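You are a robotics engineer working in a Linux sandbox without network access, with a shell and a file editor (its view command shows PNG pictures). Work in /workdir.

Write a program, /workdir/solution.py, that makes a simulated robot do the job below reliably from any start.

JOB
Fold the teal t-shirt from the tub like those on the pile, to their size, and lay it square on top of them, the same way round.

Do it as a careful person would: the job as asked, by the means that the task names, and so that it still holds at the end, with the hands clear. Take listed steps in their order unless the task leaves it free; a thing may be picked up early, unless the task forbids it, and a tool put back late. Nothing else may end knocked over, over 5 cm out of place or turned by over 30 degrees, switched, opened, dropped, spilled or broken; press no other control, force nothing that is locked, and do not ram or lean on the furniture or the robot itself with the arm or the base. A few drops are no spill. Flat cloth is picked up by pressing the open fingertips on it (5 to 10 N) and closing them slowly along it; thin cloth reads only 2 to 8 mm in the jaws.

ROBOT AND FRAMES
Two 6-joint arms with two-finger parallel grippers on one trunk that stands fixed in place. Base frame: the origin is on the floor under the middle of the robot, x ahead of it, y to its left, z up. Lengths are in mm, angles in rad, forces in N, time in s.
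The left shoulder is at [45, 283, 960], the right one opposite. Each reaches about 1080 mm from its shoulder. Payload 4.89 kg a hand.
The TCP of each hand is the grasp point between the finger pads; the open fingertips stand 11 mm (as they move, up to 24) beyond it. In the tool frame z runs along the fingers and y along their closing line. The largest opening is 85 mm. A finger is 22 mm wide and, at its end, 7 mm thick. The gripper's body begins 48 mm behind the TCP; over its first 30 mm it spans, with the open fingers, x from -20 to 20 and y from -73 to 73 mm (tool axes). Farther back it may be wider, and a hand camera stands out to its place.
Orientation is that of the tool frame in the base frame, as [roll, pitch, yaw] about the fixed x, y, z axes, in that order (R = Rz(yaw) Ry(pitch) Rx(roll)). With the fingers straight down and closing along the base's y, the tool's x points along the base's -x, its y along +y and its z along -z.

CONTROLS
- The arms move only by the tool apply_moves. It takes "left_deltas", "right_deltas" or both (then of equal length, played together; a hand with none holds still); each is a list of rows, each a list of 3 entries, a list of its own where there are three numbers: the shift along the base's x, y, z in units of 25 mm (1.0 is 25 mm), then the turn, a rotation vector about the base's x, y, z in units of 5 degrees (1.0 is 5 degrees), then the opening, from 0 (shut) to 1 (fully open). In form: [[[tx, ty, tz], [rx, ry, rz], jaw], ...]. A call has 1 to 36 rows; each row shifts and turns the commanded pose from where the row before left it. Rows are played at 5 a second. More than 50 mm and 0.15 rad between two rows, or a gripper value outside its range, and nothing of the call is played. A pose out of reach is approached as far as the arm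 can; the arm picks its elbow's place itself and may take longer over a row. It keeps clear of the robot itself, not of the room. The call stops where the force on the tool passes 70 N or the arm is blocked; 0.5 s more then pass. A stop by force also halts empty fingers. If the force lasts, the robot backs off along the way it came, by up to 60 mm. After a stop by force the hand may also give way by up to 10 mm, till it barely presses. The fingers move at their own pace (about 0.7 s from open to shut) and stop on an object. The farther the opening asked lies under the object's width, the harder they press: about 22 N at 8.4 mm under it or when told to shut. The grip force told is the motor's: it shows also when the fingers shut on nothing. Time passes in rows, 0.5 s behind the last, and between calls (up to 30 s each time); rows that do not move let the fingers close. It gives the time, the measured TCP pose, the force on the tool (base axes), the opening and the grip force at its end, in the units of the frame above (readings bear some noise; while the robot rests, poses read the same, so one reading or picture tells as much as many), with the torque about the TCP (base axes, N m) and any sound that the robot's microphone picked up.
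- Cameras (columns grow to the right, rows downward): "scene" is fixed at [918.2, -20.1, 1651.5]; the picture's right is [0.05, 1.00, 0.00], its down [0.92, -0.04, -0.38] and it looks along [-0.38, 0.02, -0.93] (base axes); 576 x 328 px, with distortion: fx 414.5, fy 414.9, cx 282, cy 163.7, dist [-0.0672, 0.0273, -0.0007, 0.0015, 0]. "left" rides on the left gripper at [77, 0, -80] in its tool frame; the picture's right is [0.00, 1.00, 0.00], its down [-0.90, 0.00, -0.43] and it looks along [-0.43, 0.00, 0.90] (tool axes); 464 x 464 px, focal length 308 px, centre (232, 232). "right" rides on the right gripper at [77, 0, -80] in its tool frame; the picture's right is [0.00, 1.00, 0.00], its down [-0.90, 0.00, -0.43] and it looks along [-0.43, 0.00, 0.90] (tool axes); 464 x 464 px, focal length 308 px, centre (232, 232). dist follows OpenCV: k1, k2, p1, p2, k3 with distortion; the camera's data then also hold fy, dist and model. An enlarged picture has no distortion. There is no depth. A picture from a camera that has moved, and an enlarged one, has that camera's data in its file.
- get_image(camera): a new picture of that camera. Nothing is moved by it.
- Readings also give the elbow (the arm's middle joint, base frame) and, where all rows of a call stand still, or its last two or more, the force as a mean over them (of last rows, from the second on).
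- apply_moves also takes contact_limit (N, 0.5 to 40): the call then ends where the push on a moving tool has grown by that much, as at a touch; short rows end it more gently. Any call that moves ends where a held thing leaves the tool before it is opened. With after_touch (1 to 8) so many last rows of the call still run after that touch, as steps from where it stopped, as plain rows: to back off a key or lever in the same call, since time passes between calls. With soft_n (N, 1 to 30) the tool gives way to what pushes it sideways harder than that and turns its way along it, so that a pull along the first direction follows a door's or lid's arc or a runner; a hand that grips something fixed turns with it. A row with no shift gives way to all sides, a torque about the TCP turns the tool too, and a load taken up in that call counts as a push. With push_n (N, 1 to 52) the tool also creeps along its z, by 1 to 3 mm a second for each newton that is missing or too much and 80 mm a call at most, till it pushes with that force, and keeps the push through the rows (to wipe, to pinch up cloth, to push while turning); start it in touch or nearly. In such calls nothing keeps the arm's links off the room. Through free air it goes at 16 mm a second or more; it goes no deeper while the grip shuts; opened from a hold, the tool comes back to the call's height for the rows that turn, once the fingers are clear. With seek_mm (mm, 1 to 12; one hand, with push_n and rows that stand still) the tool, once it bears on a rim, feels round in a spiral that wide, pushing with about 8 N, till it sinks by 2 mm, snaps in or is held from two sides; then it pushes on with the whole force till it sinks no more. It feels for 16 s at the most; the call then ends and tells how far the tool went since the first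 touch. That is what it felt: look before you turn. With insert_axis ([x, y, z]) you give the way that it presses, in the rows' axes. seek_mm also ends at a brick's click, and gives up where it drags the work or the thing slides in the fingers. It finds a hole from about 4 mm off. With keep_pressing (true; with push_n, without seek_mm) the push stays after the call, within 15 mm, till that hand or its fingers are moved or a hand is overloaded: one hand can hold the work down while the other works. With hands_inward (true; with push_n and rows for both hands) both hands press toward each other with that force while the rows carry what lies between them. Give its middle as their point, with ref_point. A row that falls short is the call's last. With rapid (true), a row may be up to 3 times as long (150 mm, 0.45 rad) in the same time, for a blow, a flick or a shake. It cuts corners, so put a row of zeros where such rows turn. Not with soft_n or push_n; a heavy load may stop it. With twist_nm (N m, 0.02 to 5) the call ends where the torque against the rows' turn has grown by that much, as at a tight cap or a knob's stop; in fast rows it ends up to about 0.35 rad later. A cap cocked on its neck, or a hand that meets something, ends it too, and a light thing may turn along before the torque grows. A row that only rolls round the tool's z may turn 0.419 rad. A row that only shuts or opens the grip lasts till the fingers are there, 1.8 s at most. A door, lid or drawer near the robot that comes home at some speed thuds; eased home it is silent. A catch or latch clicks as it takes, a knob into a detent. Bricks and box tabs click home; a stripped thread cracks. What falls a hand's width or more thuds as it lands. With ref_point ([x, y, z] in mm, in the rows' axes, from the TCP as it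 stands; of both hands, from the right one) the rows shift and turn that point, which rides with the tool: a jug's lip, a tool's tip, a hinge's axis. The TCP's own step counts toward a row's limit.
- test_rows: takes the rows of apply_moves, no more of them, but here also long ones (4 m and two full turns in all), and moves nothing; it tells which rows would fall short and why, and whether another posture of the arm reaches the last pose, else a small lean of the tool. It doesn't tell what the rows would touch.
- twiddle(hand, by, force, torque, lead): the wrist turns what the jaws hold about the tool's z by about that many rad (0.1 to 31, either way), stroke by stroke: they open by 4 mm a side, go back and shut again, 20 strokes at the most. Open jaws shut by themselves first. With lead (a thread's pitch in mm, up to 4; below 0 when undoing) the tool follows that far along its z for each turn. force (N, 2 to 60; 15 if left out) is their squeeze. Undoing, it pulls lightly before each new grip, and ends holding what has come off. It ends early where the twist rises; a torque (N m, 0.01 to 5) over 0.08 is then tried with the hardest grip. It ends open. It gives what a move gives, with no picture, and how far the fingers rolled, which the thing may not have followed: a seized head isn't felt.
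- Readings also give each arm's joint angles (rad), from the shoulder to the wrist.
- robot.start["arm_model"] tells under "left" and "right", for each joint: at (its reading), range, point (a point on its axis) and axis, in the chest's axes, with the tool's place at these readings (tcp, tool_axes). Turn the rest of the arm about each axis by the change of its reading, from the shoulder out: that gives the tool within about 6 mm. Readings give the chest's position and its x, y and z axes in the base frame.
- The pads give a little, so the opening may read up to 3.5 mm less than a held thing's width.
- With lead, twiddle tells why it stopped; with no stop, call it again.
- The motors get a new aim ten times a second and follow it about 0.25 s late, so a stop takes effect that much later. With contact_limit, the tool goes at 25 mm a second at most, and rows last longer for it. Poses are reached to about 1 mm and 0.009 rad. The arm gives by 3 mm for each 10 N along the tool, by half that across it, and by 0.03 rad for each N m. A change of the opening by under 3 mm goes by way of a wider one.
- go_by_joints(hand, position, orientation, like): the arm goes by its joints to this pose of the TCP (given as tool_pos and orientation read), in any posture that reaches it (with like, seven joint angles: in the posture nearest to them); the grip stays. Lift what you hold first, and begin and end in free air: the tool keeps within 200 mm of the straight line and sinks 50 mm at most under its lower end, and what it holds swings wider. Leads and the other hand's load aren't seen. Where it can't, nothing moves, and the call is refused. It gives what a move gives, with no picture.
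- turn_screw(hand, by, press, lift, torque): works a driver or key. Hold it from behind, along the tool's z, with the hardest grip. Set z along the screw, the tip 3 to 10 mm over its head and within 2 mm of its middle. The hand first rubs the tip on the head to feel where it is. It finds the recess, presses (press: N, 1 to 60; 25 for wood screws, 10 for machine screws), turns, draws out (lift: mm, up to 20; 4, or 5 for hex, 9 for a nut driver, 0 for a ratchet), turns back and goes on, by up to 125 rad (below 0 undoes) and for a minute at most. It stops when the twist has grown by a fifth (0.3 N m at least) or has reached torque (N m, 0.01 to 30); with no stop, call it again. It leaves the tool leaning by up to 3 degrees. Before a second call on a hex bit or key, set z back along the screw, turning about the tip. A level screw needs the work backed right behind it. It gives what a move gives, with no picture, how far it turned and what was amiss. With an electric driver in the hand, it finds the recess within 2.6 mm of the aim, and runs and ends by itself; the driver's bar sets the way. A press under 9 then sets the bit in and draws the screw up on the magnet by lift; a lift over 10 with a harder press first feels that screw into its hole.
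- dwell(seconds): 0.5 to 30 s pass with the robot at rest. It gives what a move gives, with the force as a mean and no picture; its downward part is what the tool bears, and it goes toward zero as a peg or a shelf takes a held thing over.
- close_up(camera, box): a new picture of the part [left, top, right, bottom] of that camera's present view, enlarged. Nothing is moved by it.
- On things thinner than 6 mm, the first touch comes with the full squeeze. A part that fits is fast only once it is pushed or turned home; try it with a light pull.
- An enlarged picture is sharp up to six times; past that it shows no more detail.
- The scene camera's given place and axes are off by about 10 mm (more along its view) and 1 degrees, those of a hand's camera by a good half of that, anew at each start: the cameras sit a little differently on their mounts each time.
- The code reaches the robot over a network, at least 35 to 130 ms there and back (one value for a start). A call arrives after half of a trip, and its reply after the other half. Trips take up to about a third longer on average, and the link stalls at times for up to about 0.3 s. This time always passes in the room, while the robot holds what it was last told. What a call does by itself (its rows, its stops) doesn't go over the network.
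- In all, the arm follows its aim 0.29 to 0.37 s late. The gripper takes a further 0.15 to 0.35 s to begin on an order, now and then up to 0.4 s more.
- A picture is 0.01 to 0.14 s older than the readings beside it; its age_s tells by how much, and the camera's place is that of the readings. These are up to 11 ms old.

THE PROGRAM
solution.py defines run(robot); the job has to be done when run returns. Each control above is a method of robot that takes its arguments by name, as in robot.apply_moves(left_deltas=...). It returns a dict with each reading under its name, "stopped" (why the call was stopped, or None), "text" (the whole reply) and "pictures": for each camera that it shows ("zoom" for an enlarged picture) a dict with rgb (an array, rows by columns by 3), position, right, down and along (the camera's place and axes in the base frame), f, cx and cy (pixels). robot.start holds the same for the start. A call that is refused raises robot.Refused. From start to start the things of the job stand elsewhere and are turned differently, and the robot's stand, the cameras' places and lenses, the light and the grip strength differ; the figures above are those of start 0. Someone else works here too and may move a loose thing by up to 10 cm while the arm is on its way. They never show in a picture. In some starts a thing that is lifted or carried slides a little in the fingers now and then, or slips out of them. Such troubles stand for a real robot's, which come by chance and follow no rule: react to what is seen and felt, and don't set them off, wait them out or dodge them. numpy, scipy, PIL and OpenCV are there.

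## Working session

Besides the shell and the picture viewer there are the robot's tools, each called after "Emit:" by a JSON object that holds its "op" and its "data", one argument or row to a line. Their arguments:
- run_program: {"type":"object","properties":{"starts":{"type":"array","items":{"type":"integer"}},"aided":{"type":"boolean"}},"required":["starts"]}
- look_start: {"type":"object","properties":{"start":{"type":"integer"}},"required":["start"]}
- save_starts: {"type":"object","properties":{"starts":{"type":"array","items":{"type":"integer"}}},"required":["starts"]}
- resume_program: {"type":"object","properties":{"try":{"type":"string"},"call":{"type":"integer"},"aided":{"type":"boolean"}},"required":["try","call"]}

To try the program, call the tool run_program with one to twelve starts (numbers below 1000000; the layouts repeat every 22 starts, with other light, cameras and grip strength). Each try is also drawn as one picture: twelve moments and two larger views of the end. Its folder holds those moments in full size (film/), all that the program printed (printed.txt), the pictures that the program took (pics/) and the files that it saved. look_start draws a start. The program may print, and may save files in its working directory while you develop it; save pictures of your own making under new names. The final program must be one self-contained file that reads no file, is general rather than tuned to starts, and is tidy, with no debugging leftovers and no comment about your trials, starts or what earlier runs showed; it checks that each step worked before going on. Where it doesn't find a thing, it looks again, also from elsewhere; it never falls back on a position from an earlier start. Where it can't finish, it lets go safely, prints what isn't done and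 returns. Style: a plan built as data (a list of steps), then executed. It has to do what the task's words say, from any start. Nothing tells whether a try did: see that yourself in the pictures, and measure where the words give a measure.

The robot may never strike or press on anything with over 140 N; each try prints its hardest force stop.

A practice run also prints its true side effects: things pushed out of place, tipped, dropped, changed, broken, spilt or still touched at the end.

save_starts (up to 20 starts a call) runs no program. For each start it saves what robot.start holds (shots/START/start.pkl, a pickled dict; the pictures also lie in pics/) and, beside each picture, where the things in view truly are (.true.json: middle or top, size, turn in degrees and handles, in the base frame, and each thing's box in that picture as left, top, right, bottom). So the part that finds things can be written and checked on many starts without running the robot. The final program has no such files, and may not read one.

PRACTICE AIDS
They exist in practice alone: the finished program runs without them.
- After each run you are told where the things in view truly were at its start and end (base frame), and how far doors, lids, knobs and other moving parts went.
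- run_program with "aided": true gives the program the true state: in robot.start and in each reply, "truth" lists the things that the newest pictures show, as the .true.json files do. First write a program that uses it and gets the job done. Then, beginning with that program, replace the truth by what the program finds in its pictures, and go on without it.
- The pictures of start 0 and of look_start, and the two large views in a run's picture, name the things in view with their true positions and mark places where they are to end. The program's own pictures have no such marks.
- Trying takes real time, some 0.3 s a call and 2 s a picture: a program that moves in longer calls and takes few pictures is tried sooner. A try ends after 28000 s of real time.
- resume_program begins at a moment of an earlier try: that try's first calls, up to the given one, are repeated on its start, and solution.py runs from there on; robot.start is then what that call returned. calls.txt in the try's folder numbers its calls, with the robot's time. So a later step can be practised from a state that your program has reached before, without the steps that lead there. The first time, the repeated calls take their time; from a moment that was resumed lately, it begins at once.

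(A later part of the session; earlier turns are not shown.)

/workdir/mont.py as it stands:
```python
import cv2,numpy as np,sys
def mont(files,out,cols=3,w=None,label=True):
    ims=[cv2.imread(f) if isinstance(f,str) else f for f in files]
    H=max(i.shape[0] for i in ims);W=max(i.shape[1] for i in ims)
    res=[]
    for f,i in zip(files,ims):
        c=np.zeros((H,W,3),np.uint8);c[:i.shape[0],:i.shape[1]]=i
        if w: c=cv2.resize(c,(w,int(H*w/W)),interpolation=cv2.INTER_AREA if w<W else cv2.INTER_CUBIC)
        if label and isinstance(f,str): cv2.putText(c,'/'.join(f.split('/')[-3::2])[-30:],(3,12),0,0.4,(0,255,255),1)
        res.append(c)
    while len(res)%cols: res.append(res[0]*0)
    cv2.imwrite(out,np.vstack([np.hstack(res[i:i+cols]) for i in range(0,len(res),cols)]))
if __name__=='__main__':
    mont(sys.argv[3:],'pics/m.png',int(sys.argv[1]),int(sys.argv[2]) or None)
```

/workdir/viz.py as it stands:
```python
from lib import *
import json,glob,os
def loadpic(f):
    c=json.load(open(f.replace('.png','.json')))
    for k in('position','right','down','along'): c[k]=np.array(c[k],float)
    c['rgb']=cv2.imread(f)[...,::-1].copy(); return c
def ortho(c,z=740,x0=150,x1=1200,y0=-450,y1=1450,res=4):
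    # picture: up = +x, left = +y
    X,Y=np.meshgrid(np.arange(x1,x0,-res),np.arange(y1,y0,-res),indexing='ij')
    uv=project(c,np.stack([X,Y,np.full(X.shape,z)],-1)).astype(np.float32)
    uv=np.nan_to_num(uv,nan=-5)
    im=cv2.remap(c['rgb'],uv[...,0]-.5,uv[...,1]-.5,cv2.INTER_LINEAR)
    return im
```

```bash
cd /workdir; python3 summ.py 027 0 3 5 7 9 11 12 14 16 19 20 21 | cut -c1-200; grep -c MOVED runs/027_start*/log.txt; grep MOVED runs/027_start*/log.txt | cut -c6-
```

```text
== 0
   fill 0.99 [362,195] way -3.0 362x348 A 132 blunt [9, 16] stray [2, 3] slv [109, 77] print 6 sh [358, 354]
   fill 1.00 [584,-34] way 93.0 452x339 A 160 blunt [7, 25] stray [2, 1] slv [99, 82] print 0 sh [427, 425]
   fill 1.01 [591,-22] way 96.0 485x337 A 170 blunt [5, 7] stray [1, 2] slv [93, 92] print 0 sh [460, 454]
   PROFILE 1 15:-94/59 60:-84/71 120:-77/78 180:-84/82 240:-92/85 300:-99/85 360:-107/86 410:-108/89
   PACKET [556,208] way 98.5 227x188 out 20 extent [249. 203.] -100:-87/94 -70:-90/94 -35:-94/94 0:-95/94 35:-101/96 70:-103/98 100:-91/99
   TOP [435,474] way -15.5 238x196 out 10 extent [249. 213.] local [0. 0.] print 1109 [-18.   4.]  true off -7,-4 turn -0.5
   TOP [470,831] way 6.1 240x196 out 8 extent [251. 212.] local [ 0. -0.] print 1076 [-16.   2.]  true off -6,-1 turn -0.9
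   PRINT The shirt lies folded on the pile. x 1
== 3
   fill 1.00 [354,109] way -3.0 363x347 A 131 blunt [5, 5] stray [1, 2] slv [101, 96] print 0 sh [354, 350]
   fill 1.00 [603,-129] way 96.0 429x347 A 158 blunt [5, 10] stray [1, 2] slv [91, 96] print 0 sh [411, 414]
   fill 1.00 [600,-146] way 96.0 418x337 A 146 blunt [15, 20] stray [1, 1] slv [98, 76] print 0 sh [400, 374]
   PRINT Could not lay the shirt flat: the right hand lost the cloth x 1
== 5
   fill 0.92 [522,211] way 30.0 385x357 A 87 blunt [8, 41] stray [1, 40] slv [77, -91] print 218 sh [314, 189]
   fill 1.00 [583,167] way 93.0 389x344 A 134 blunt [8, 5] stray [3, 1] slv [75, 58] print 1483 sh [387, 368]
   fill 1.00 [591,106] way 87.0 444x336 A 151 blunt [17, 12] stray [2, 2] slv [96, 36] print 0 sh [433, 407]
   fill 1.00 [617,136] way 93.0 469x332 A 160 blunt [18, 7] stray [2, 2] slv [90, 66] print 0 sh [450, 439]
   PROFILE 1 15:-77/48 60:-81/59 120:-96/67 180:-97/75 240:-98/81 300:-100/88 360:-118/87 410:-104/82
   PACKET [618,222] way 94.1 215x189 out 24 extent [243. 202.] -100:-94/86 -70:-95/94 -35:-93/96 0:-98/95 35:-104/95 70:-92/92 100:-58/66
   GATE the folded shirt has not the pile' [ 0.51  0.56  0.4  -0.05  1.  ] REFUSE
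   PRINT Could not fold the shirt in half: the folded shirt has not the pile's size and shape x 1
== 7
   fill 0.77 [626,251] way 69.0 507x308 A 93 blunt [59, 26] stray [4, 107] slv [-1, -133] print 1317 sh [403, 161]
   fill 1.01 [466,544] way -15.0 428x342 A 145 blunt [7, 4] stray [1, 1] slv [74, 52] print 0 sh [384, 421]
   fill 1.00 [692,233] way 93.0 382x346 A 136 blunt [8, 6] stray [1, 1] slv [90, 50] print 0 sh [382, 366]
   fill 0.98 [691,217] way 90.0 372x316 A 126 blunt [27, 3] stray [4, 2] slv [116, 54] print 0 sh [372, 366]
   fill 0.99 [675,206] way 87.0 450x328 A 151 blunt [9, 20] stray [3, 2] slv [99, 50] print 885 sh [423, 425]
   fill 0.99 [704,221] way 90.0 420x337 A 146 blunt [17, 10] stray [45, 1] slv [113, 26] print 7 sh [398, 406]
   fill 1.00 [664,220] way 81.0 440x327 A 155 blunt [5, 4] stray [9, 2] slv [149, 27] print 0 sh [418, 420]
   fill 0.98 [681,200] way 87.0 446x314 A 148 blunt [26, 5] stray [41, 2] slv [133, 32] print 776 sh [413, 421]
   fill 0.88 [724,233] way 99.0 413x333 A 135 blunt [67, 14] stray [34, 2] slv [96, 69] print 2 sh [380, 394]
   PRINT Could not lay the shirt flat: the shirt will not lie flat x 1
== 9
   fill 0.79 [605,166] way 69.0 506x365 A 120 blunt [31, 24] stray [60, 2] slv [2, -110] print 1590 sh [406, 281]
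   fill 1.00 [449,357] way -3.0 365x341 A 133 blunt [4, 12] stray [1, 3] slv [108, 72] print 0 sh [361, 362]
   fill 0.99 [692,122] way 93.0 471x341 A 165 blunt [7, 24] stray [1, 2] slv [90, 66] print 0 sh [445, 445]
   PROFILE 1 15:-72/46 60:-75/57 120:-83/63 180:-93/68 240:-100/72 300:-110/68 360:-119/61 410:-126/80
   PACKET [672,213] way 84.5 220x178 out 27 extent [236. 208.] -100:-89/86 -70:-89/87 -35:-89/88 0:-90/89 35:-91/109 70:-89/107 100:-87/72
   GATE the folded shirt has not the pile' [0.26 0.91 0.26 0.15 1.12] REFUSE
   PRINT Could not fold the shirt in half: the folded shirt has not the pile's size and shape x 1
== 11
   fill 1.01 [339,284] way -6.0 369x355 A 138 blunt [8, 11] stray [1, 2] slv [100, 90] print 0 sh [360, 363]
   fill 1.00 [594,4] way 93.0 460x348 A 167 blunt [14, 9] stray [1, 3] slv [98, 64] print 13 sh [442, 438]
   fill 1.01 [599,8] way 96.0 489x344 A 177 blunt [6, 5] stray [1, 1] slv [83, 106] print 3 sh [463, 461]
   PROFILE 1 15:-82/44 60:-77/58 120:-75/74 180:-85/80 240:-91/82 300:-96/82 360:-106/78 410:-119/81
   PACKET [573,213] way 91.9 221x182 out 15 extent [239. 199.] -100:-92/88 -70:-91/87 -35:-90/90 0:-89/91 35:-97/96 70:-102/96 100:-87/95
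   TOP [428,477] way -13.5 233x188 out 12 extent [248. 210.] local [1. 3.] print 1289 [-33.   4.]  true off -14,-3 turn 0.5
   TOP [438,864] way 24.9 238x189 out 11 extent [250. 209.] local [1. 4.] print 1185 [-31.   0.]  true off -11,-0 turn -0.1
   PRINT The shirt lies folded on the pile. x 1
== 12
   fill 1.00 [376,466] way -3.0 371x350 A 134 blunt [9, 5] stray [1, 1] slv [97, 98] print 4 sh [360, 352]
   fill 1.00 [618,198] way 93.0 456x337 A 159 blunt [7, 20] stray [1, 1] slv [96, 63] print 0 sh [423, 431]
   fill 1.01 [620,204] way 93.0 483x339 A 170 blunt [8, 2] stray [1, 1] slv [95, 59] print 0 sh [462, 454]
   PROFILE 1 15:-72/75 60:-70/77 120:-78/77 180:-91/76 240:-102/71 300:-117/64 360:-132/57 410:-142/49
   PACKET [585,309] way 87.4 222x186 out 13 extent [239. 200.] -100:-92/85 -70:-92/88 -35:-93/92 0:-95/95 35:-92/97 70:-102/96 100:-85/87
   TOP [428,568] way -17.1 225x185 out 13 extent [240. 202.] local [-1.  2.] print 1327 [-35.  -7.]  true off -8,-3 turn -2.1
   TOP [494,1141] way -10.7 225x189 out 13 extent [240. 207.] local [-0.  8.] print 1402 [-33.  -1.]  true off -8,4 turn -1.7
   PRINT The shirt lies folded on the pile. x 1
== 14
   fill 0.75 [587,401] way -42.0 346x332 A 60 blunt [21, 36] stray [4, 69] slv [-169, 89] print 237 sh [106, 245]
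   fill 0.97 [630,515] way -102.0 410x332 A 135 blunt [38, 6] stray [27, 1] slv [49, 70] print 935 sh [367, 408]
   fill 1.00 [383,216] way 3.0 358x346 A 125 blunt [11, 8] stray [1, 2] slv [86, 75] print 0 sh [353, 326]
   fill 0.98 [624,19] way 99.0 449x343 A 159 blunt [6, 43] stray [1, 5] slv [82, 91] print 0 sh [423, 428]
   fill 0.99 [609,28] way 96.0 484x335 A 170 blunt [8, 17] stray [1, 4] slv [89, 87] print 0 sh [459, 457]
   PROFILE 1 15:-89/53 60:-96/69 120:-99/82 180:-91/86 240:-97/86 300:-97/86 360:-103/82 410:-106/84
   PACKET [596,220] way 94.0 227x185 out 14 extent [244. 192.] -100:-96/91 -70:-94/91 -35:-90/94 0:-87/94 35:-93/92 70:-96/93 100:-88/93
   TOP [434,497] way -18.2 238x192 out 8 extent [249. 208.] local [-0.  2.] print 1272 [-24.  -9.]  true off -5,1 turn 1.8
   TOP [497,852] way 21.3 241x192 out 8 extent [250. 208.] local [1. 3.] print 1269 [-23. -10.]  true off -4,4 turn 1.3
   PRINT The shirt lies folded on the pile. x 1
== 16
   fill 0.99 [410,250] way -3.0 353x345 A 128 blunt [11, 17] stray [0, 4] slv [111, 70] print 7 sh [351, 346]
   fill 0.98 [640,23] way 93.0 454x349 A 161 blunt [26, 22] stray [1, 4] slv [92, 62] print 0 sh [432, 430]
   fill 1.00 [637,40] way 93.0 477x341 A 170 blunt [24, 6] stray [1, 2] slv [90, 96] print 0 sh [457, 451]
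   PROFILE 1 15:-79/66 60:-82/70 120:-97/72 180:-103/76 240:-105/77 300:-106/75 360:-108/73 410:-108/71
   PACKET [626,213] way 96.6 229x184 out 8 extent [242. 193.] -100:-98/89 -70:-97/90 -35:-96/92 0:-91/92 35:-90/94 70:-96/94 100:-85/91
   TOP [437,469] way -13.8 237x201 out 23 extent [250. 227.] local [0. 0.] print 1608 [-33. -10.]  true off -8,1 turn 0.2
   TOP [452,851] way 12.8 239x201 out 17 extent [250. 220.] local [0. 1.] print 1547 [-31.  -9.]  true off -7,4 turn -0.2
   PRINT The shirt lies folded on the pile. x 1
== 19
   fill 1.00 [348,27] way -6.0 370x346 A 137 blunt [5, 5] stray [1, 2] slv [108, 75] print 0 sh [363, 368]
   fill 1.01 [598,-217] way 96.0 456x342 A 155 blunt [7, 4] stray [2, 1] slv [94, 64] print 0 sh [439, 390]
   fill 0.99 [594,-233] way 93.0 431x336 A 146 blunt [8, 21] stray [1, 2] slv [102, 63] print 0 sh [413, 379]
   fill 0.99 [570,-246] way 84.0 454x330 A 153 blunt [11, 10] stray [3, 1] slv [83, 44] print 1163 sh [412, 440]
   fill 1.00 [598,-240] way 87.0 457x318 A 144 blunt [2, 16] stray [2, 2] slv [90, 25] print 0 sh [431, 407]
   fill 1.00 [625,-201] way 90.0 464x316 A 144 blunt [4, 18] stray [2, 3] slv [92, 22] print 0 sh [446, 412]
   fill 1.00 [603,-241] way 90.0 448x330 A 149 blunt [9, 20] stray [1, 2] slv [92, 4] print 0 sh [422, 422]
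   fill 0.96 [618,-213] way 96.0 420x318 A 139 blunt [25, 3] stray [38, 3] slv [100, 60] print 539 sh [393, 395]
   fill 0.92 [646,-220] way 102.0 411x323 A 137 blunt [51, 20] stray [31, 1] slv [104, 80] print 0 sh [388, 382]
   fill 0.85 [652,192] way -111.0 407x354 A 136 blunt [16, 91] stray [21, 12] slv [61, 49] print 368 sh [401, 314]
   PRINT Could not lay the shirt flat: the shirt will not lie flat x 1
== 20
   fill 0.85 [547,-31] way 33.0 362x344 A 73 blunt [9, 35] stray [64, 9] slv [65, -136] print 1 sh [292, 138]
   fill 0.99 [563,-71] way 87.0 377x339 A 123 blunt [8, 25] stray [3, 1] slv [75, 47] print 916 sh [358, 354]
   fill 1.00 [607,-147] way 93.0 390x315 A 133 blunt [6, 20] stray [9, 2] slv [117, 65] print 0 sh [377, 369]
   fill 1.00 [612,-152] way 96.0 440x318 A 152 blunt [6, 13] stray [6, 1] slv [117, 77] print 0 sh [423, 407]
   fill 1.01 [615,-115] way 96.0 469x326 A 163 blunt [4, 9] stray [5, 2] slv [114, 80] print 0 sh [455, 431]
   PROFILE 1 15:-72/60 60:-72/65 120:-83/67 180:-93/71 240:-99/84 300:-104/85 360:-110/86 410:-113/82
   PACKET [577,169] way 97.6 223x189 out 13 extent [238. 199.] -100:-94/98 -70:-92/93 -35:-95/97 0:-97/97 35:-98/94 70:-94/94 100:-69/71
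   TOP [427,435] way -10.4 220x192 out 12 extent [241. 201.] local [-5.  4.] print 1513 [-42.   2.]  true off -15,1 turn 3.6
   TOP [433,750] way 18.6 223x193 out 10 extent [241. 202.] local [-6.  7.] print 1429 [-40.   1.]  true off -15,3 turn 3.6
   PRINT The shirt lies folded on the pile. x 1
== 21
   fill 0.80 [476,220] way 0.0 344x368 A 121 blunt [8, 96] stray [25, 16] slv [118, 60] print 1442 sh [324, 298]
   fill 1.00 [445,254] way -3.0 368x349 A 137 blunt [2, 19] stray [1, 2] slv [106, 84] print 0 sh [364, 365]
   fill 0.98 [680,12] way 90.0 468x344 A 168 blunt [38, 16] stray [4, 2] slv [108, 48] print 0 sh [450, 446]
   PROFILE 1 15:-73/39 60:-77/58 120:-88/72 180:-94/78 240:-98/83 300:-101/83 360:-107/83 410:-112/78
   PACKET [676,211] way 90.5 229x191 out 9 extent [241. 199.] -100:-96/90 -70:-98/92 -35:-99/96 0:-95/97 35:-95/97 70:-96/99 100:-94/92
   TOP [483,451] way -23.7 225x204 out 24 extent [248. 231.] local [-0. -6.] print 1366 [-32. -15.]  true off -4,-6 turn -7.7
   GATE the folded shirt has not the pile' [ 0.04 -0.08  0.52  0.8   1.01] REFUSE
   PRINT Could not lay the shirt on the pile: the folded shirt has not the pile's size and shape x 1
runs/027_start0/log.txt:0
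runs/027_start11/log.txt:1
runs/027_start12/log.txt:1
runs/027_start14/log.txt:1
runs/027_start16/log.txt:1
runs/027_start19/log.txt:1
runs/027_start20/log.txt:1
runs/027_start21/log.txt:0
runs/027_start3/log.txt:1
runs/027_start5/log.txt:1
runs/027_start7/log.txt:0
runs/027_start9/log.txt:1
027_start11/log.txt:MOVED spot [823. 389.] [ -2. -10.]
027_start12/log.txt:MOVED spot [814. 594.] [  0. -14.]
027_start14/log.txt:MOVED spot [811. 409.] [-13. -31.]
027_start16/log.txt:MOVED spot [869. 392.] [ -5. -11.]
027_start19/log.txt:MOVED spot [793. 180.] [ -6. -47.]
027_start20/log.txt:MOVED spot [804. 250.] [ -2. -17.]
027_start3/log.txt:MOVED spot [818. 246.] [ -7. -10.]
027_start5/log.txt:MOVED spot [817. 516.] [-16. -33.]
027_start9/log.txt:MOVED spot [893. 499.] [ -5. -16.]
```

```bash
cd /workdir; for k in 3 19; do echo == $k; awk '/^STAGE lay the shirt flat/{f=1} f' runs/027_start$k/log.txt | cut -c1-235 | sed 's/real=[0-9]* //' | sed -n '1,60p' | grep -v "pic left" | head -$([ $k = 3 ] && echo 52 || echo 30); done; cat sheet.py | head -30
```

```text
== 3
STAGE lay the shirt flat t 122.5
#56 t=125.2 n=10 l=[488,75,1277] F=[-1,0,0] w=85.0 r=[430,-462,1104] F=[0,-1,0] w=34.1  ([[345,-64,747],[364,280,743],[713,362,750],[670,-166,748],[593,103,746]],766,0.74)
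BODY fill 1.00 [354,109] way -3.0 363x347 A 131 blunt [5, 5] stray [1, 2] slv [101, 96] print 0 sh [354, 350]
STAGE side True True False False
#58 t=127.9 n=9 l=[674,-160,818] F=[0,0,0] w=43.1 r=[357,-45,818] F=[0,1,0] w=42.8  ([[345,-64,747],[364,280,743],[713,362,750],[670,-166,748],[593,103,746]],766,0.74)
#59 t=129.2 n=3 l=[672,-159,773] F=[-1,0,0] w=43.1 r=[361,-49,773] F=[0,0,0] w=42.8  ([[345,-64,747],[364,280,743],[713,362,750],[670,-166,748],[593,103,746]],766,0.74)
#60 t=137.7 n=7 push_n l=[672,-160,764] F=[-1,0,6] w=4.4 r=[360,-49,766] F=[0,2,7] w=4.0  ([[346,-64,747],[364,280,743],[713,362,751],[672,-165,745],[592,103,746]],767,0.72)
SPREAD 455 -20 30
#61 t=142.4 n=20 l=[268,238,1250] F=[-1,0,-1] w=4.4 r=[240,-85,1220] F=[-1,0,-1] w=4.0  ([[242,-88,1192],[192,-104,905],[294,188,741],[266,222,1238],[224,300,979]],1256,0.11)
#62 t=145.1 n=10 contact_limit l=[272,278,1249] F=[0,-3,0] w=4.4 r=[237,-124,1220] F=[0,3,0] w=4.0 stopped in row 5 (left hand): the force on the tool changed  stopped in row 5 (left hand): the force on the tool changed by as
#63 t=149.6 n=18 l=[777,218,778] F=[-2,-2,1] w=3.8 r=[714,-154,776] F=[0,3,0] w=4.0  ([[715,-164,749],[414,-145,744],[315,135,741],[777,211,761],[546,285,742]],775,0.86)
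#64 t=152.0 n=6 l=[775,216,894] F=[0,0,0] w=34.4 r=[715,-154,892] F=[0,0,0] w=34.2  ([[763,-112,742],[429,-144,748],[315,135,741],[813,246,764],[543,288,742]],769,0.88)
#65 t=154.3 n=8 l=[489,79,1274] F=[0,0,0] w=84.7 r=[432,-461,1102] F=[-1,-1,0] w=34.2  ([[763,-112,742],[429,-144,748],[315,135,741],[813,246,764],[543,288,742]],769,0.88)
BODY fill 1.00 [603,-129] way 96.0 429x347 A 158 blunt [5, 10] stray [1, 2] slv [91, 96] print 0 sh [411, 414]
STAGE side True True False False
MOVED spot [818. 246.] [ -7. -10.]
#67 t=157.0 n=9 l=[800,230,817] F=[-1,0,0] w=42.8 r=[752,-95,822] F=[0,0,0] w=43.4  ([[763,-112,742],[429,-144,748],[315,135,741],[813,246,764],[543,288,742]],769,0.88)
#68 t=158.2 n=3 l=[801,227,770] F=[0,-1,1] w=43.6 r=[755,-98,772] F=[0,1,1] w=43.4  ([[763,-112,742],[429,-144,748],[315,135,741],[811,246,760],[543,288,742]],769,0.88)
#69 t=162.1 n=7 push_n l=[803,229,768] F=[-1,2,8] w=4.2 r=[755,-98,766] F=[0,-2,8] w=4.0  ([[767,-106,741],[438,-147,749],[321,139,741],[818,243,761],[553,292,742]],768,0.86)
SPREAD 455 -20 30
#70 t=167.0 n=20 l=[268,242,1250] F=[0,1,0] w=4.2 r=[240,-86,1219] F=[0,1,0] w=4.0  ([[241,-83,1191],[296,-115,929],[247,178,750],[268,244,1229],[303,248,990]],1259,0.14)
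#71 t=169.8 n=10 contact_limit l=[271,285,1248] F=[0,-3,-1] w=3.5 r=[237,-129,1220] F=[1,3,0] w=4.0 stopped in row 6 (left hand): the force on the tool changed  stopped in row 6 (left hand): the force on the tool changed by a
#72 t=174.0 n=18 l=[781,228,777] F=[0,-1,0] w=4.3 r=[714,-158,776] F=[0,2,0] w=4.0  ([[715,-163,748],[447,-163,742],[304,137,745],[781,236,758],[542,251,743]],779,0.8)
#73 t=176.5 n=6 l=[781,227,893] F=[0,-1,0] w=34.2 r=[712,-159,891] F=[0,0,1] w=34.0  ([[747,-144,742],[451,-162,742],[305,137,745],[796,237,751],[543,252,743]],769,0.82)
#74 t=179.2 n=10 l=[487,79,1277] F=[0,0,1] w=85.2 r=[432,-458,1103] F=[1,0,-1] w=34.0  ([[747,-144,742],[451,-162,742],[305,137,745],[796,237,751],[543,252,743]],769,0.82)
BODY fill 1.00 [600,-146] way 96.0 418x337 A 146 blunt [15, 20] stray [1, 1] slv [98, 76] print 0 sh [400, 374]
STAGE side True True False True
#76 t=183.2 n=15 l=[319,129,817] F=[0,0,0] w=42.3 r=[456,-151,821] F=[0,0,0] w=43.3  ([[747,-144,742],[451,-162,742],[305,137,745],[796,237,751],[543,252,743]],769,0.82)
#77 t=184.5 n=3 l=[319,127,774] F=[0,0,0] w=42.3 r=[452,-152,773] F=[1,0,1] w=43.3  ([[747,-144,742],[451,-162,742],[304,137,743],[796,237,751],[543,252,743]],769,0.82)
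#78 t=193.6 n=7 push_n l=[319,127,766] F=[1,0,6] w=3.4 r=[453,-152,766] F=[0,-2,8] w=3.5  ([[748,-151,742],[450,-162,741],[302,130,746],[797,236,751],[543,252,743]],769,0.81)
SPREAD 455 -20 30
#79 t=198.1 n=19 l=[269,228,1250] F=[0,0,0] w=3.1 r=[240,-72,1220] F=[0,-1,0] w=3.0  ([[238,-103,897],[241,-74,1181],[266,200,1246],[341,180,746],[205,238,972]],1251,0.19)
#80 t=201.9 n=10 contact_limit l=[273,302,1251] F=[0,0,0] w=3.1 r=[234,-148,1220] F=[-1,-1,0] w=0.0 stopped in row 8 (right hand): the held thing left the tool; stopped in row 8 (right hand): the held thing left the tool; the
PRINT Could not lay the shirt flat: the right hand lost the cloth
#81 dwell 3.1 0.0
#82 t=204.7 n=2 r=[234,-147,1220] F=[0,0,0] w=42.5  ([[279,270,742],[227,251,844],[270,275,1246],[258,387,745],[211,383,988]],1251,0.11)
#83 t=205.8 n=2 r=[234,-147,1220] F=[0,1,0] w=42.5  ([[279,270,742],[234,249,843],[270,275,1246],[258,387,745],[211,383,988]],1251,0.11)
#84 t=210.5 n=20 r=[430,-459,1102] F=[0,0,0] w=42.5  ([[279,270,742],[230,254,843],[270,275,1246],[258,387,745],[211,383,988]],1251,0.11)
#85 t=215.4 n=21 l=[641,-37,854] F=[0,0,0] w=3.1  ([[499,60,742],[684,-58,747],[639,-55,832],[456,56,759],[642,-78,767]],844,0.22)
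#86 t=217.8 n=6 l=[640,-36,969] F=[1,-1,0] w=34.4  ([[499,60,742],[685,-58,747],[665,-59,802],[456,56,759],[643,-78,766]],849,0.22)
#87 t=219.1 n=2 l=[640,-36,969] F=[-1,0,0] w=42.3 r=[430,-459,1102] F=[0,0,1] w=42.5  ([[499,60,742],[685,-58,747],[666,-58,802],[456,56,759],[643,-78,766]],849,0.22)
#88 t=220.4 n=3 l=[641,-36,1014] F=[0,0,0] w=42.3 r=[430,-459,1102] F=[-1,0,-1] w=42.5  ([[499,60,742],[685,-58,747],[666,-58,802],[456,56,759],[643,-78,766]],849,0.22)
STAGE make room for the shirt t 220.4
STAGE shake the shirt out t 220.4
STOPPED AT NEW START
== 19
STAGE lay the shirt flat t 119.2
#55 t=122.0 n=10 l=[487,-17,1276] F=[0,0,0] w=85.1 r=[432,-555,1104] F=[0,-1,1] w=33.5  ([[333,-148,751],[360,194,744],[711,260,749],[673,-246,751],[681,4,742]],770,0.76)
BODY fill 1.00 [348,27] way -6.0 370x346 A 137 blunt [5, 5] stray [1, 2] slv [108, 75] print 0 sh [363, 368]
STAGE side True True False False
#57 t=125.1 n=10 l=[672,-235,819] F=[0,-1,0] w=42.6 r=[347,-134,819] F=[0,-1,0] w=42.8  ([[333,-148,751],[360,194,744],[711,260,749],[673,-246,751],[681,4,742]],770,0.76)
#58 t=126.5 n=3 l=[675,-238,772] F=[0,0,1] w=42.6 r=[346,-134,773] F=[1,1,0] w=42.8  ([[333,-148,750],[360,194,744],[711,260,749],[673,-246,751],[681,4,742]],770,0.76)
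#59 t=135.6 n=7 push_n l=[675,-239,766] F=[-1,0,7] w=3.9 r=[347,-134,766] F=[0,-1,7] w=3.1  ([[331,-147,752],[358,192,744],[710,259,749],[677,-244,752],[682,3,742]],769,0.74)
SPREAD 455 -20 30
#60 t=140.4 n=20 l=[269,152,1249] F=[0,0,0] w=3.9 r=[239,-187,1220] F=[0,0,-1] w=2.6  ([[238,-192,1195],[217,-212,901],[214,112,745],[268,139,1242],[311,137,982]],1255,0.12)
#61 t=142.5 n=10 contact_limit l=[273,177,1249] F=[0,-4,-1] w=3.9 r=[237,-211,1220] F=[1,4,-1] w=2.6 stopped in row 4 (left hand): the force on the tool changed  stopped in row 4 (left hand): the force on the tool changed by 
#62 t=146.8 n=18 l=[775,121,775] F=[0,-1,1] w=3.9 r=[717,-239,776] F=[0,2,0] w=2.6  ([[716,-251,753],[423,-232,743],[298,122,746],[774,111,765],[547,186,742]],776,0.86)
#63 t=149.3 n=6 l=[778,121,890] F=[0,0,0] w=34.1 r=[716,-241,893] F=[0,0,0] w=33.9  ([[758,-207,742],[433,-232,742],[298,123,746],[790,112,754],[545,187,742]],771,0.86)
#64 t=151.7 n=8 l=[487,-14,1274] F=[1,0,0] w=85.4 r=[430,-556,1102] F=[-1,-1,0] w=33.9  ([[758,-207,742],[433,-232,742],[298,123,746],[790,112,754],[545,187,742]],771,0.86)
BODY fill 1.01 [598,-217] way 96.0 456x342 A 155 blunt [7, 4] stray [2, 1] slv [94, 64] print 0 sh [439, 390]
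STAGE side True True False False
#66 t=154.4 n=9 l=[782,123,820] F=[2,0,0] w=43.3 r=[754,-187,820] F=[0,2,0] w=42.8  ([[758,-207,742],[433,-232,742],[298,123,746],[790,112,754],[545,187,742]],771,0.86)
#67 t=155.7 n=3 l=[779,122,774] F=[-1,0,0] w=43.3 r=[753,-190,773] F=[1,0,-1] w=42.8  ([[758,-207,742],[433,-232,742],[298,123,746],[793,114,752],[545,187,742]],769,0.86)
#68 t=164.7 n=7 push_n l=[781,123,769] F=[-1,1,8] w=5.4 r=[753,-191,766] F=[-2,-1,6] w=3.6  ([[763,-199,744],[436,-234,745],[299,124,746],[790,127,755],[552,191,742]],768,0.84)
SPREAD 455 -20 30
#69 t=169.2 n=19 l=[267,135,1250] F=[0,1,0] w=4.7 r=[240,-171,1220] F=[-1,0,0] w=3.6  ([[241,-167,1195],[186,-195,915],[261,79,780],[268,133,1233],[220,130,1023]],1257,0.14)
#70 t=172.1 n=10 contact_limit l=[272,184,1249] F=[0,-3,0] w=4.7 r=[237,-217,1220] F=[0,4,0] w=3.6 stopped in row 6 (left hand): the force on the tool changed  stopped in row 6 (left hand): the force on the tool changed by as
#71 t=176.5 n=18 l=[778,128,776] F=[0,-1,0] w=4.7 r=[714,-248,775] F=[0,0,0] w=3.6  ([[714,-250,750],[425,-236,742],[311,76,743],[779,131,760],[576,175,742]],777,0.81)
#72 t=179.0 n=6 l=[778,127,892] F=[-1,0,0] w=34.0 r=[715,-248,891] F=[0,0,0] w=33.6  ([[721,-231,742],[428,-236,742],[311,76,743],[794,128,754],[576,175,742]],770,0.81)
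#73 t=181.8 n=10 l=[487,-16,1275] F=[0,0,1] w=85.1 r=[430,-555,1106] F=[0,0,0] w=33.6  ([[721,-231,742],[428,-236,742],[311,76,743],[794,128,754],[576,175,742]],770,0.81)
BODY fill 0.99 [594,-233] way 93.0 431x336 A 146 blunt [8, 21] stray [1, 2] slv [102, 63] print 0 sh [413, 379]
STAGE side True True False True
#75 t=185.7 n=15 l=[325,67,819] F=[0,0,0] w=42.9 r=[439,-221,818] F=[0,0,-1] w=43.0  ([[721,-231,742],[428,-236,742],[311,76,743],[794,128,754],[576,175,742]],770,0.81)
#76 t=187.1 n=3 l=[325,67,773] F=[1,0,-1] w=42.9 r=[441,-221,772] F=[0,0,-1] w=43.0  ([[721,-231,742],[428,-236,743],[311,76,743],[794,128,754],[576,175,742]],770,0.81)
#77 t=199.6 n=7 push_n l=[326,66,766] F=[-2,-1,8] w=3.7 r=[442,-221,766] F=[2,0,5] w=2.8  ([[721,-238,742],[433,-242,742],[312,68,744],[798,126,754],[571,175,742]],774,0.8)
SPREAD 455 -20 30
"""rows of top-down charts: python3 sheet.py RUN first count starts..."""
import sys,glob,pickle,numpy as np,cv2
from viz import loadpic,ortho
from mont import mont
def top(f,res=2.6,half=390,mid=None,z=744):
    c=loadpic(f)
    if mid is None:
        import lib; mid=lib.backproj(c,np.array([232,153.]),z)
    im=ortho(c,z,mid[0]-half,mid[0]+half-.01,mid[1]-half,mid[1]+half-.01,res)[...,::-1].copy()
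    cv2.putText(im,f.split('_start')[1].replace('/pics','')[:-4],(3,12),0,.45,(0,255,255),1); return im
if __name__=='__main__':
    run,a,n=sys.argv[1],int(sys.argv[2]),int(sys.argv[3]); ims=[]
    for k in sys.argv[4:]:
        F=[f for f in sorted(glob.glob(f'runs/{run}_start{k}/pics/*.png')) if '000_' not in f and 'scene' not in f and 'zoom' not in f][a:][:n]
        r=[top(f) for f in F]; ims+=r+[np.zeros((300,300,3),np.uint8)]*(n-len(r))
    mont(ims,'pics/m.png',n)
```

```bash
cd /workdir; ls; wc -l src/*.py; cat mk.sh; cat src/d_cloth.py
```

```text
dry.py
e1.py
e2.py
fake.py
films.py
flat.py
gap.py
guard_m.pkl
keep
lib.py
lib2.py
log.txt
mk.sh
mont.py
pics
pk.py
runs
sheet.py
shots
sol_011.py
solution.py
src
src_011
src_015
src_018
src_019
src_021
src_024
src_025
src_026
start0
summ.py
t_appr.py
t_cal.py
t_cls.py
t_crease.py
t_guard.py
t_guard2.py
t_half.py
t_hem.py
t_lay.py
t_line.py
t_map.py
t_opt.py
t_top.py
tb.pkl
viz.py
zs.py
  272 src/a_arms.py
  137 src/b_sight.py
  117 src/c_table.py
  141 src/d_cloth.py
   33 src/dev.py
  588 src/e_job.py
   51 src/f_plan.py
  113 src/x_fold.py
   20 src/x_guard.py
    6 src/x_look.py
   76 src/x_main.py
   13 src/x_push.py
   35 src/x_survey.py
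   69 src/x_unfold.py
 1671 total
#!/bin/bash
cd /workdir/src; cat "$@" > ../solution.py


BODY_WIDTH, BODY_LENGTH = 345.0, 474.0      # a flat t-shirt, at the hem and from the hem to the collar
SHOULDER_LENGTH = 454.0                     # from the hem to a shoulder
WAIST, CHEST = (40, 200), (200, 410)        # stretches of its sides, from the hem


class Cloth:
    """The teal shirt as one view shows it."""

    def __init__(self, view, near, z):
        self.chart = chart = Chart(near - 480, near + 480, z, 2)
        rgb, sees = chart.draw(view)
        teal = opened(is_teal(rgb) & sees, 1)
        self.mask = largest(closed(teal, 4))
        self.area = chart.area(self.mask)
        if self.area < 6000:
            raise Unseen("the shirt was not found")
        self.outline = chart.outline(self.mask)
        self.points = chart.xy[::2, ::2][self.mask[::2, ::2]]
        self.middle = self.points.mean(axis=0)
        white = rgb[..., [0, 2]].min(axis=-1) > 0.95 * np.median(rgb[teal & self.mask, 1])
        self.printed = chart.xy[white & ~teal & closed(self.mask, 22)]
        self.red = is_red(rgb) & sees

    def inside(self, margin):
        return self.chart.xy[ndimage.distance_transform_edt(self.mask) * self.chart.cell > margin]

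    def tip(self, end, depth=30.0):
        """Where to pinch the tip of the cloth at a point of its outline, and the yaw to do it with."""
        distance = np.linalg.norm(self.points - end, axis=1)
        return self.points[distance < depth].mean(axis=0), bearing(self.points[distance < 2 * depth].mean(axis=0) - end)

    def bulk(self, end):
        """How much cloth lies round a point of the outline: little at a sharp tip."""
        return (np.linalg.norm(self.points - end, axis=1) < 60).sum()

    def end_toward(self, way):
        return self.outline[np.argmax(self.outline @ way)]

    def end_of(self, line, inset):
        """The point of a line that lies so far inside the outline, where the line leaves the cloth."""
        along, across = line.local(self.points).T
        on = along[abs(across) < 7]
        if len(on) < 20:
            raise Trouble("the shirt does not lie as expected")
        return line.point(on.max() + 2 - inset)

    def pile_under(self, top, pile):
        """Where a pile of known size lies under this cloth, whose box is top, by what shows of it."""
        whole = box_round(self.chart.outline(largest(closed(self.mask | self.red, 2))), top.way)
        spare = np.array([whole.length - pile.length, whole.width - pile.width]).clip(0) / 2
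        return Box(whole.point(*(spare * (top.local(whole.middle) / 2).clip(-1, 1))), whole.way, pile.length, pile.width)


def line_through(points, way):
    """The line that fits points, running about along way, and how far they stray from it."""
    if len(points) < 10:
        raise Trouble("an edge of the shirt was not found")
    dx, dy, x, y = cv2.fitLine(points.astype(np.float32), cv2.DIST_HUBER, 3, 0.01, 0.01).ravel()
    line = Box((x, y), np.array([dx, dy]) * np.sign(way @ (dx, dy)))
    return line, np.percentile(abs(line.local(points)[:, 1]), 92)


def lower_body(cloth, way):
    """How well the cloth's end behind way fills a hem's width, and the frame of that end."""
    along, across = Box(cloth.middle, way).local(cloth.points).T
    hem = np.percentile(along, 0.7) - 2
    lower = along < hem + 190
    right, left = np.percentile(across[lower], [0.7, 99.3]) + [-2, 2]
    misfit = max(0, abs((left - right) / BODY_WIDTH - 0.96) - 0.07)
    frame = Box(Box(cloth.middle, way).point(hem, (left + right) / 2), way, along.max() + 2 - hem, left - right)
    return lower.sum() * 16 / (190 * (left - right)) - misfit, frame


class Body:
    """The shirt, found by its square lower end. frame starts at the hem and runs to the collar;
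    a side is 1 for the frame's left and -1 for its right."""

    def __init__(self, cloth, ways=heading(np.arange(0, 360, 3))):
        self.fill, self.frame = max((lower_body(cloth, way) for way in ways), key=lambda found: found[0])
        self.cloth = cloth
        self.along, self.across = self.frame.local(cloth.outline).T

    def corner(self, side):
        return self.cloth.outline[np.argmax(np.where(self.along < 130, side * self.across - self.along, -np.inf))]

    def cuff(self, side):
        upper = self.along > self.frame.length / 2
        return self.cloth.outline[np.argmax(np.where(upper, side * self.across + 0.3 * self.along, -np.inf))]

    def sleeve(self, side):
        """How far a cuff stands out beyond the body."""
        return side * self.frame.local(self.cuff(side))[1] - self.frame.width / 2

    def edge(self, side, stretch=WAIST):
        picked = (self.along > stretch[0]) & (self.along < stretch[1]) & (side * self.across > 0)
        return line_through(self.cloth.outline[picked], self.frame.way)

    def bluntness(self, side):
        """How far a corner of the hem falls short of a square one."""
        return np.linalg.norm(self.corner(side) - self.frame.point(0, side * self.frame.width / 2))

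    def is_square(self):
        """Whether the lower body lies open, with straight sides and both of its corners."""
        return (self.fill > 0.96 and self.frame.length > 290 and self.frame.width > 300
                and all(self.bluntness(side) < 48 and self.edge(side)[1] < 7 for side in (1, -1)))

    def is_known(self):
        """Whether the outline is near enough to a shirt's to tell its corners and cuffs."""
        return self.is_square() or (self.fill > 0.9 and self.frame.length > 290 and self.frame.width > 280
                                    and all(self.bluntness(side) < 60 and self.sleeve(side) > -15 for side in (1, -1)))

    def shoulder(self, side):
        """How far from the hem a shoulder lies."""
        return self.along[abs(self.across - side * 100) < 6].max()

    def pleat(self):
        """How much of the shirt's length is gathered up."""
        return SHOULDER_LENGTH - min(self.shoulder(side) for side in (1, -1))

    def is_flat(self, tuck):
        """Whether all of the shirt lies open, with no corner or shoulder tucked in by more than so much."""
        sleeves = sorted(self.sleeve(side) for side in (1, -1))
        return (self.is_square() and self.frame.length > 430 and self.cloth.area > 140000 and sleeves[0] > 15 and sleeves[1] > 60
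                and max(self.bluntness(1), self.bluntness(-1), 1.3 * abs(self.shoulder(1) - self.shoulder(-1))) < tuck)

    def face_up(self):
        """Whether the print is up. A yoke that has fallen over the body shows the other face."""
        shown = len(self.cloth.printed)
        if self.is_square() and self.frame.length < 350 and shown < 12:
            return True
        return shown > 700

    def centre_line(self):
        """The line from the middle of the hem, between the sides and, as far as they allow, toward the collar."""
        hem = (self.corner(1) + self.corner(-1)) / 2
        sides = bearing(sum(self.edge(side, (40, 240))[0].way for side in (1, -1)))
        collar = self.across[self.along > self.frame.length - 24]
        toward = bearing(self.frame.point(self.frame.length, (collar.min() + collar.max()) / 2) - hem)
        return Box(hem, heading(sides + 0.7 * np.clip(nearest_turn(toward - sides, 0), -4, 4)))
```

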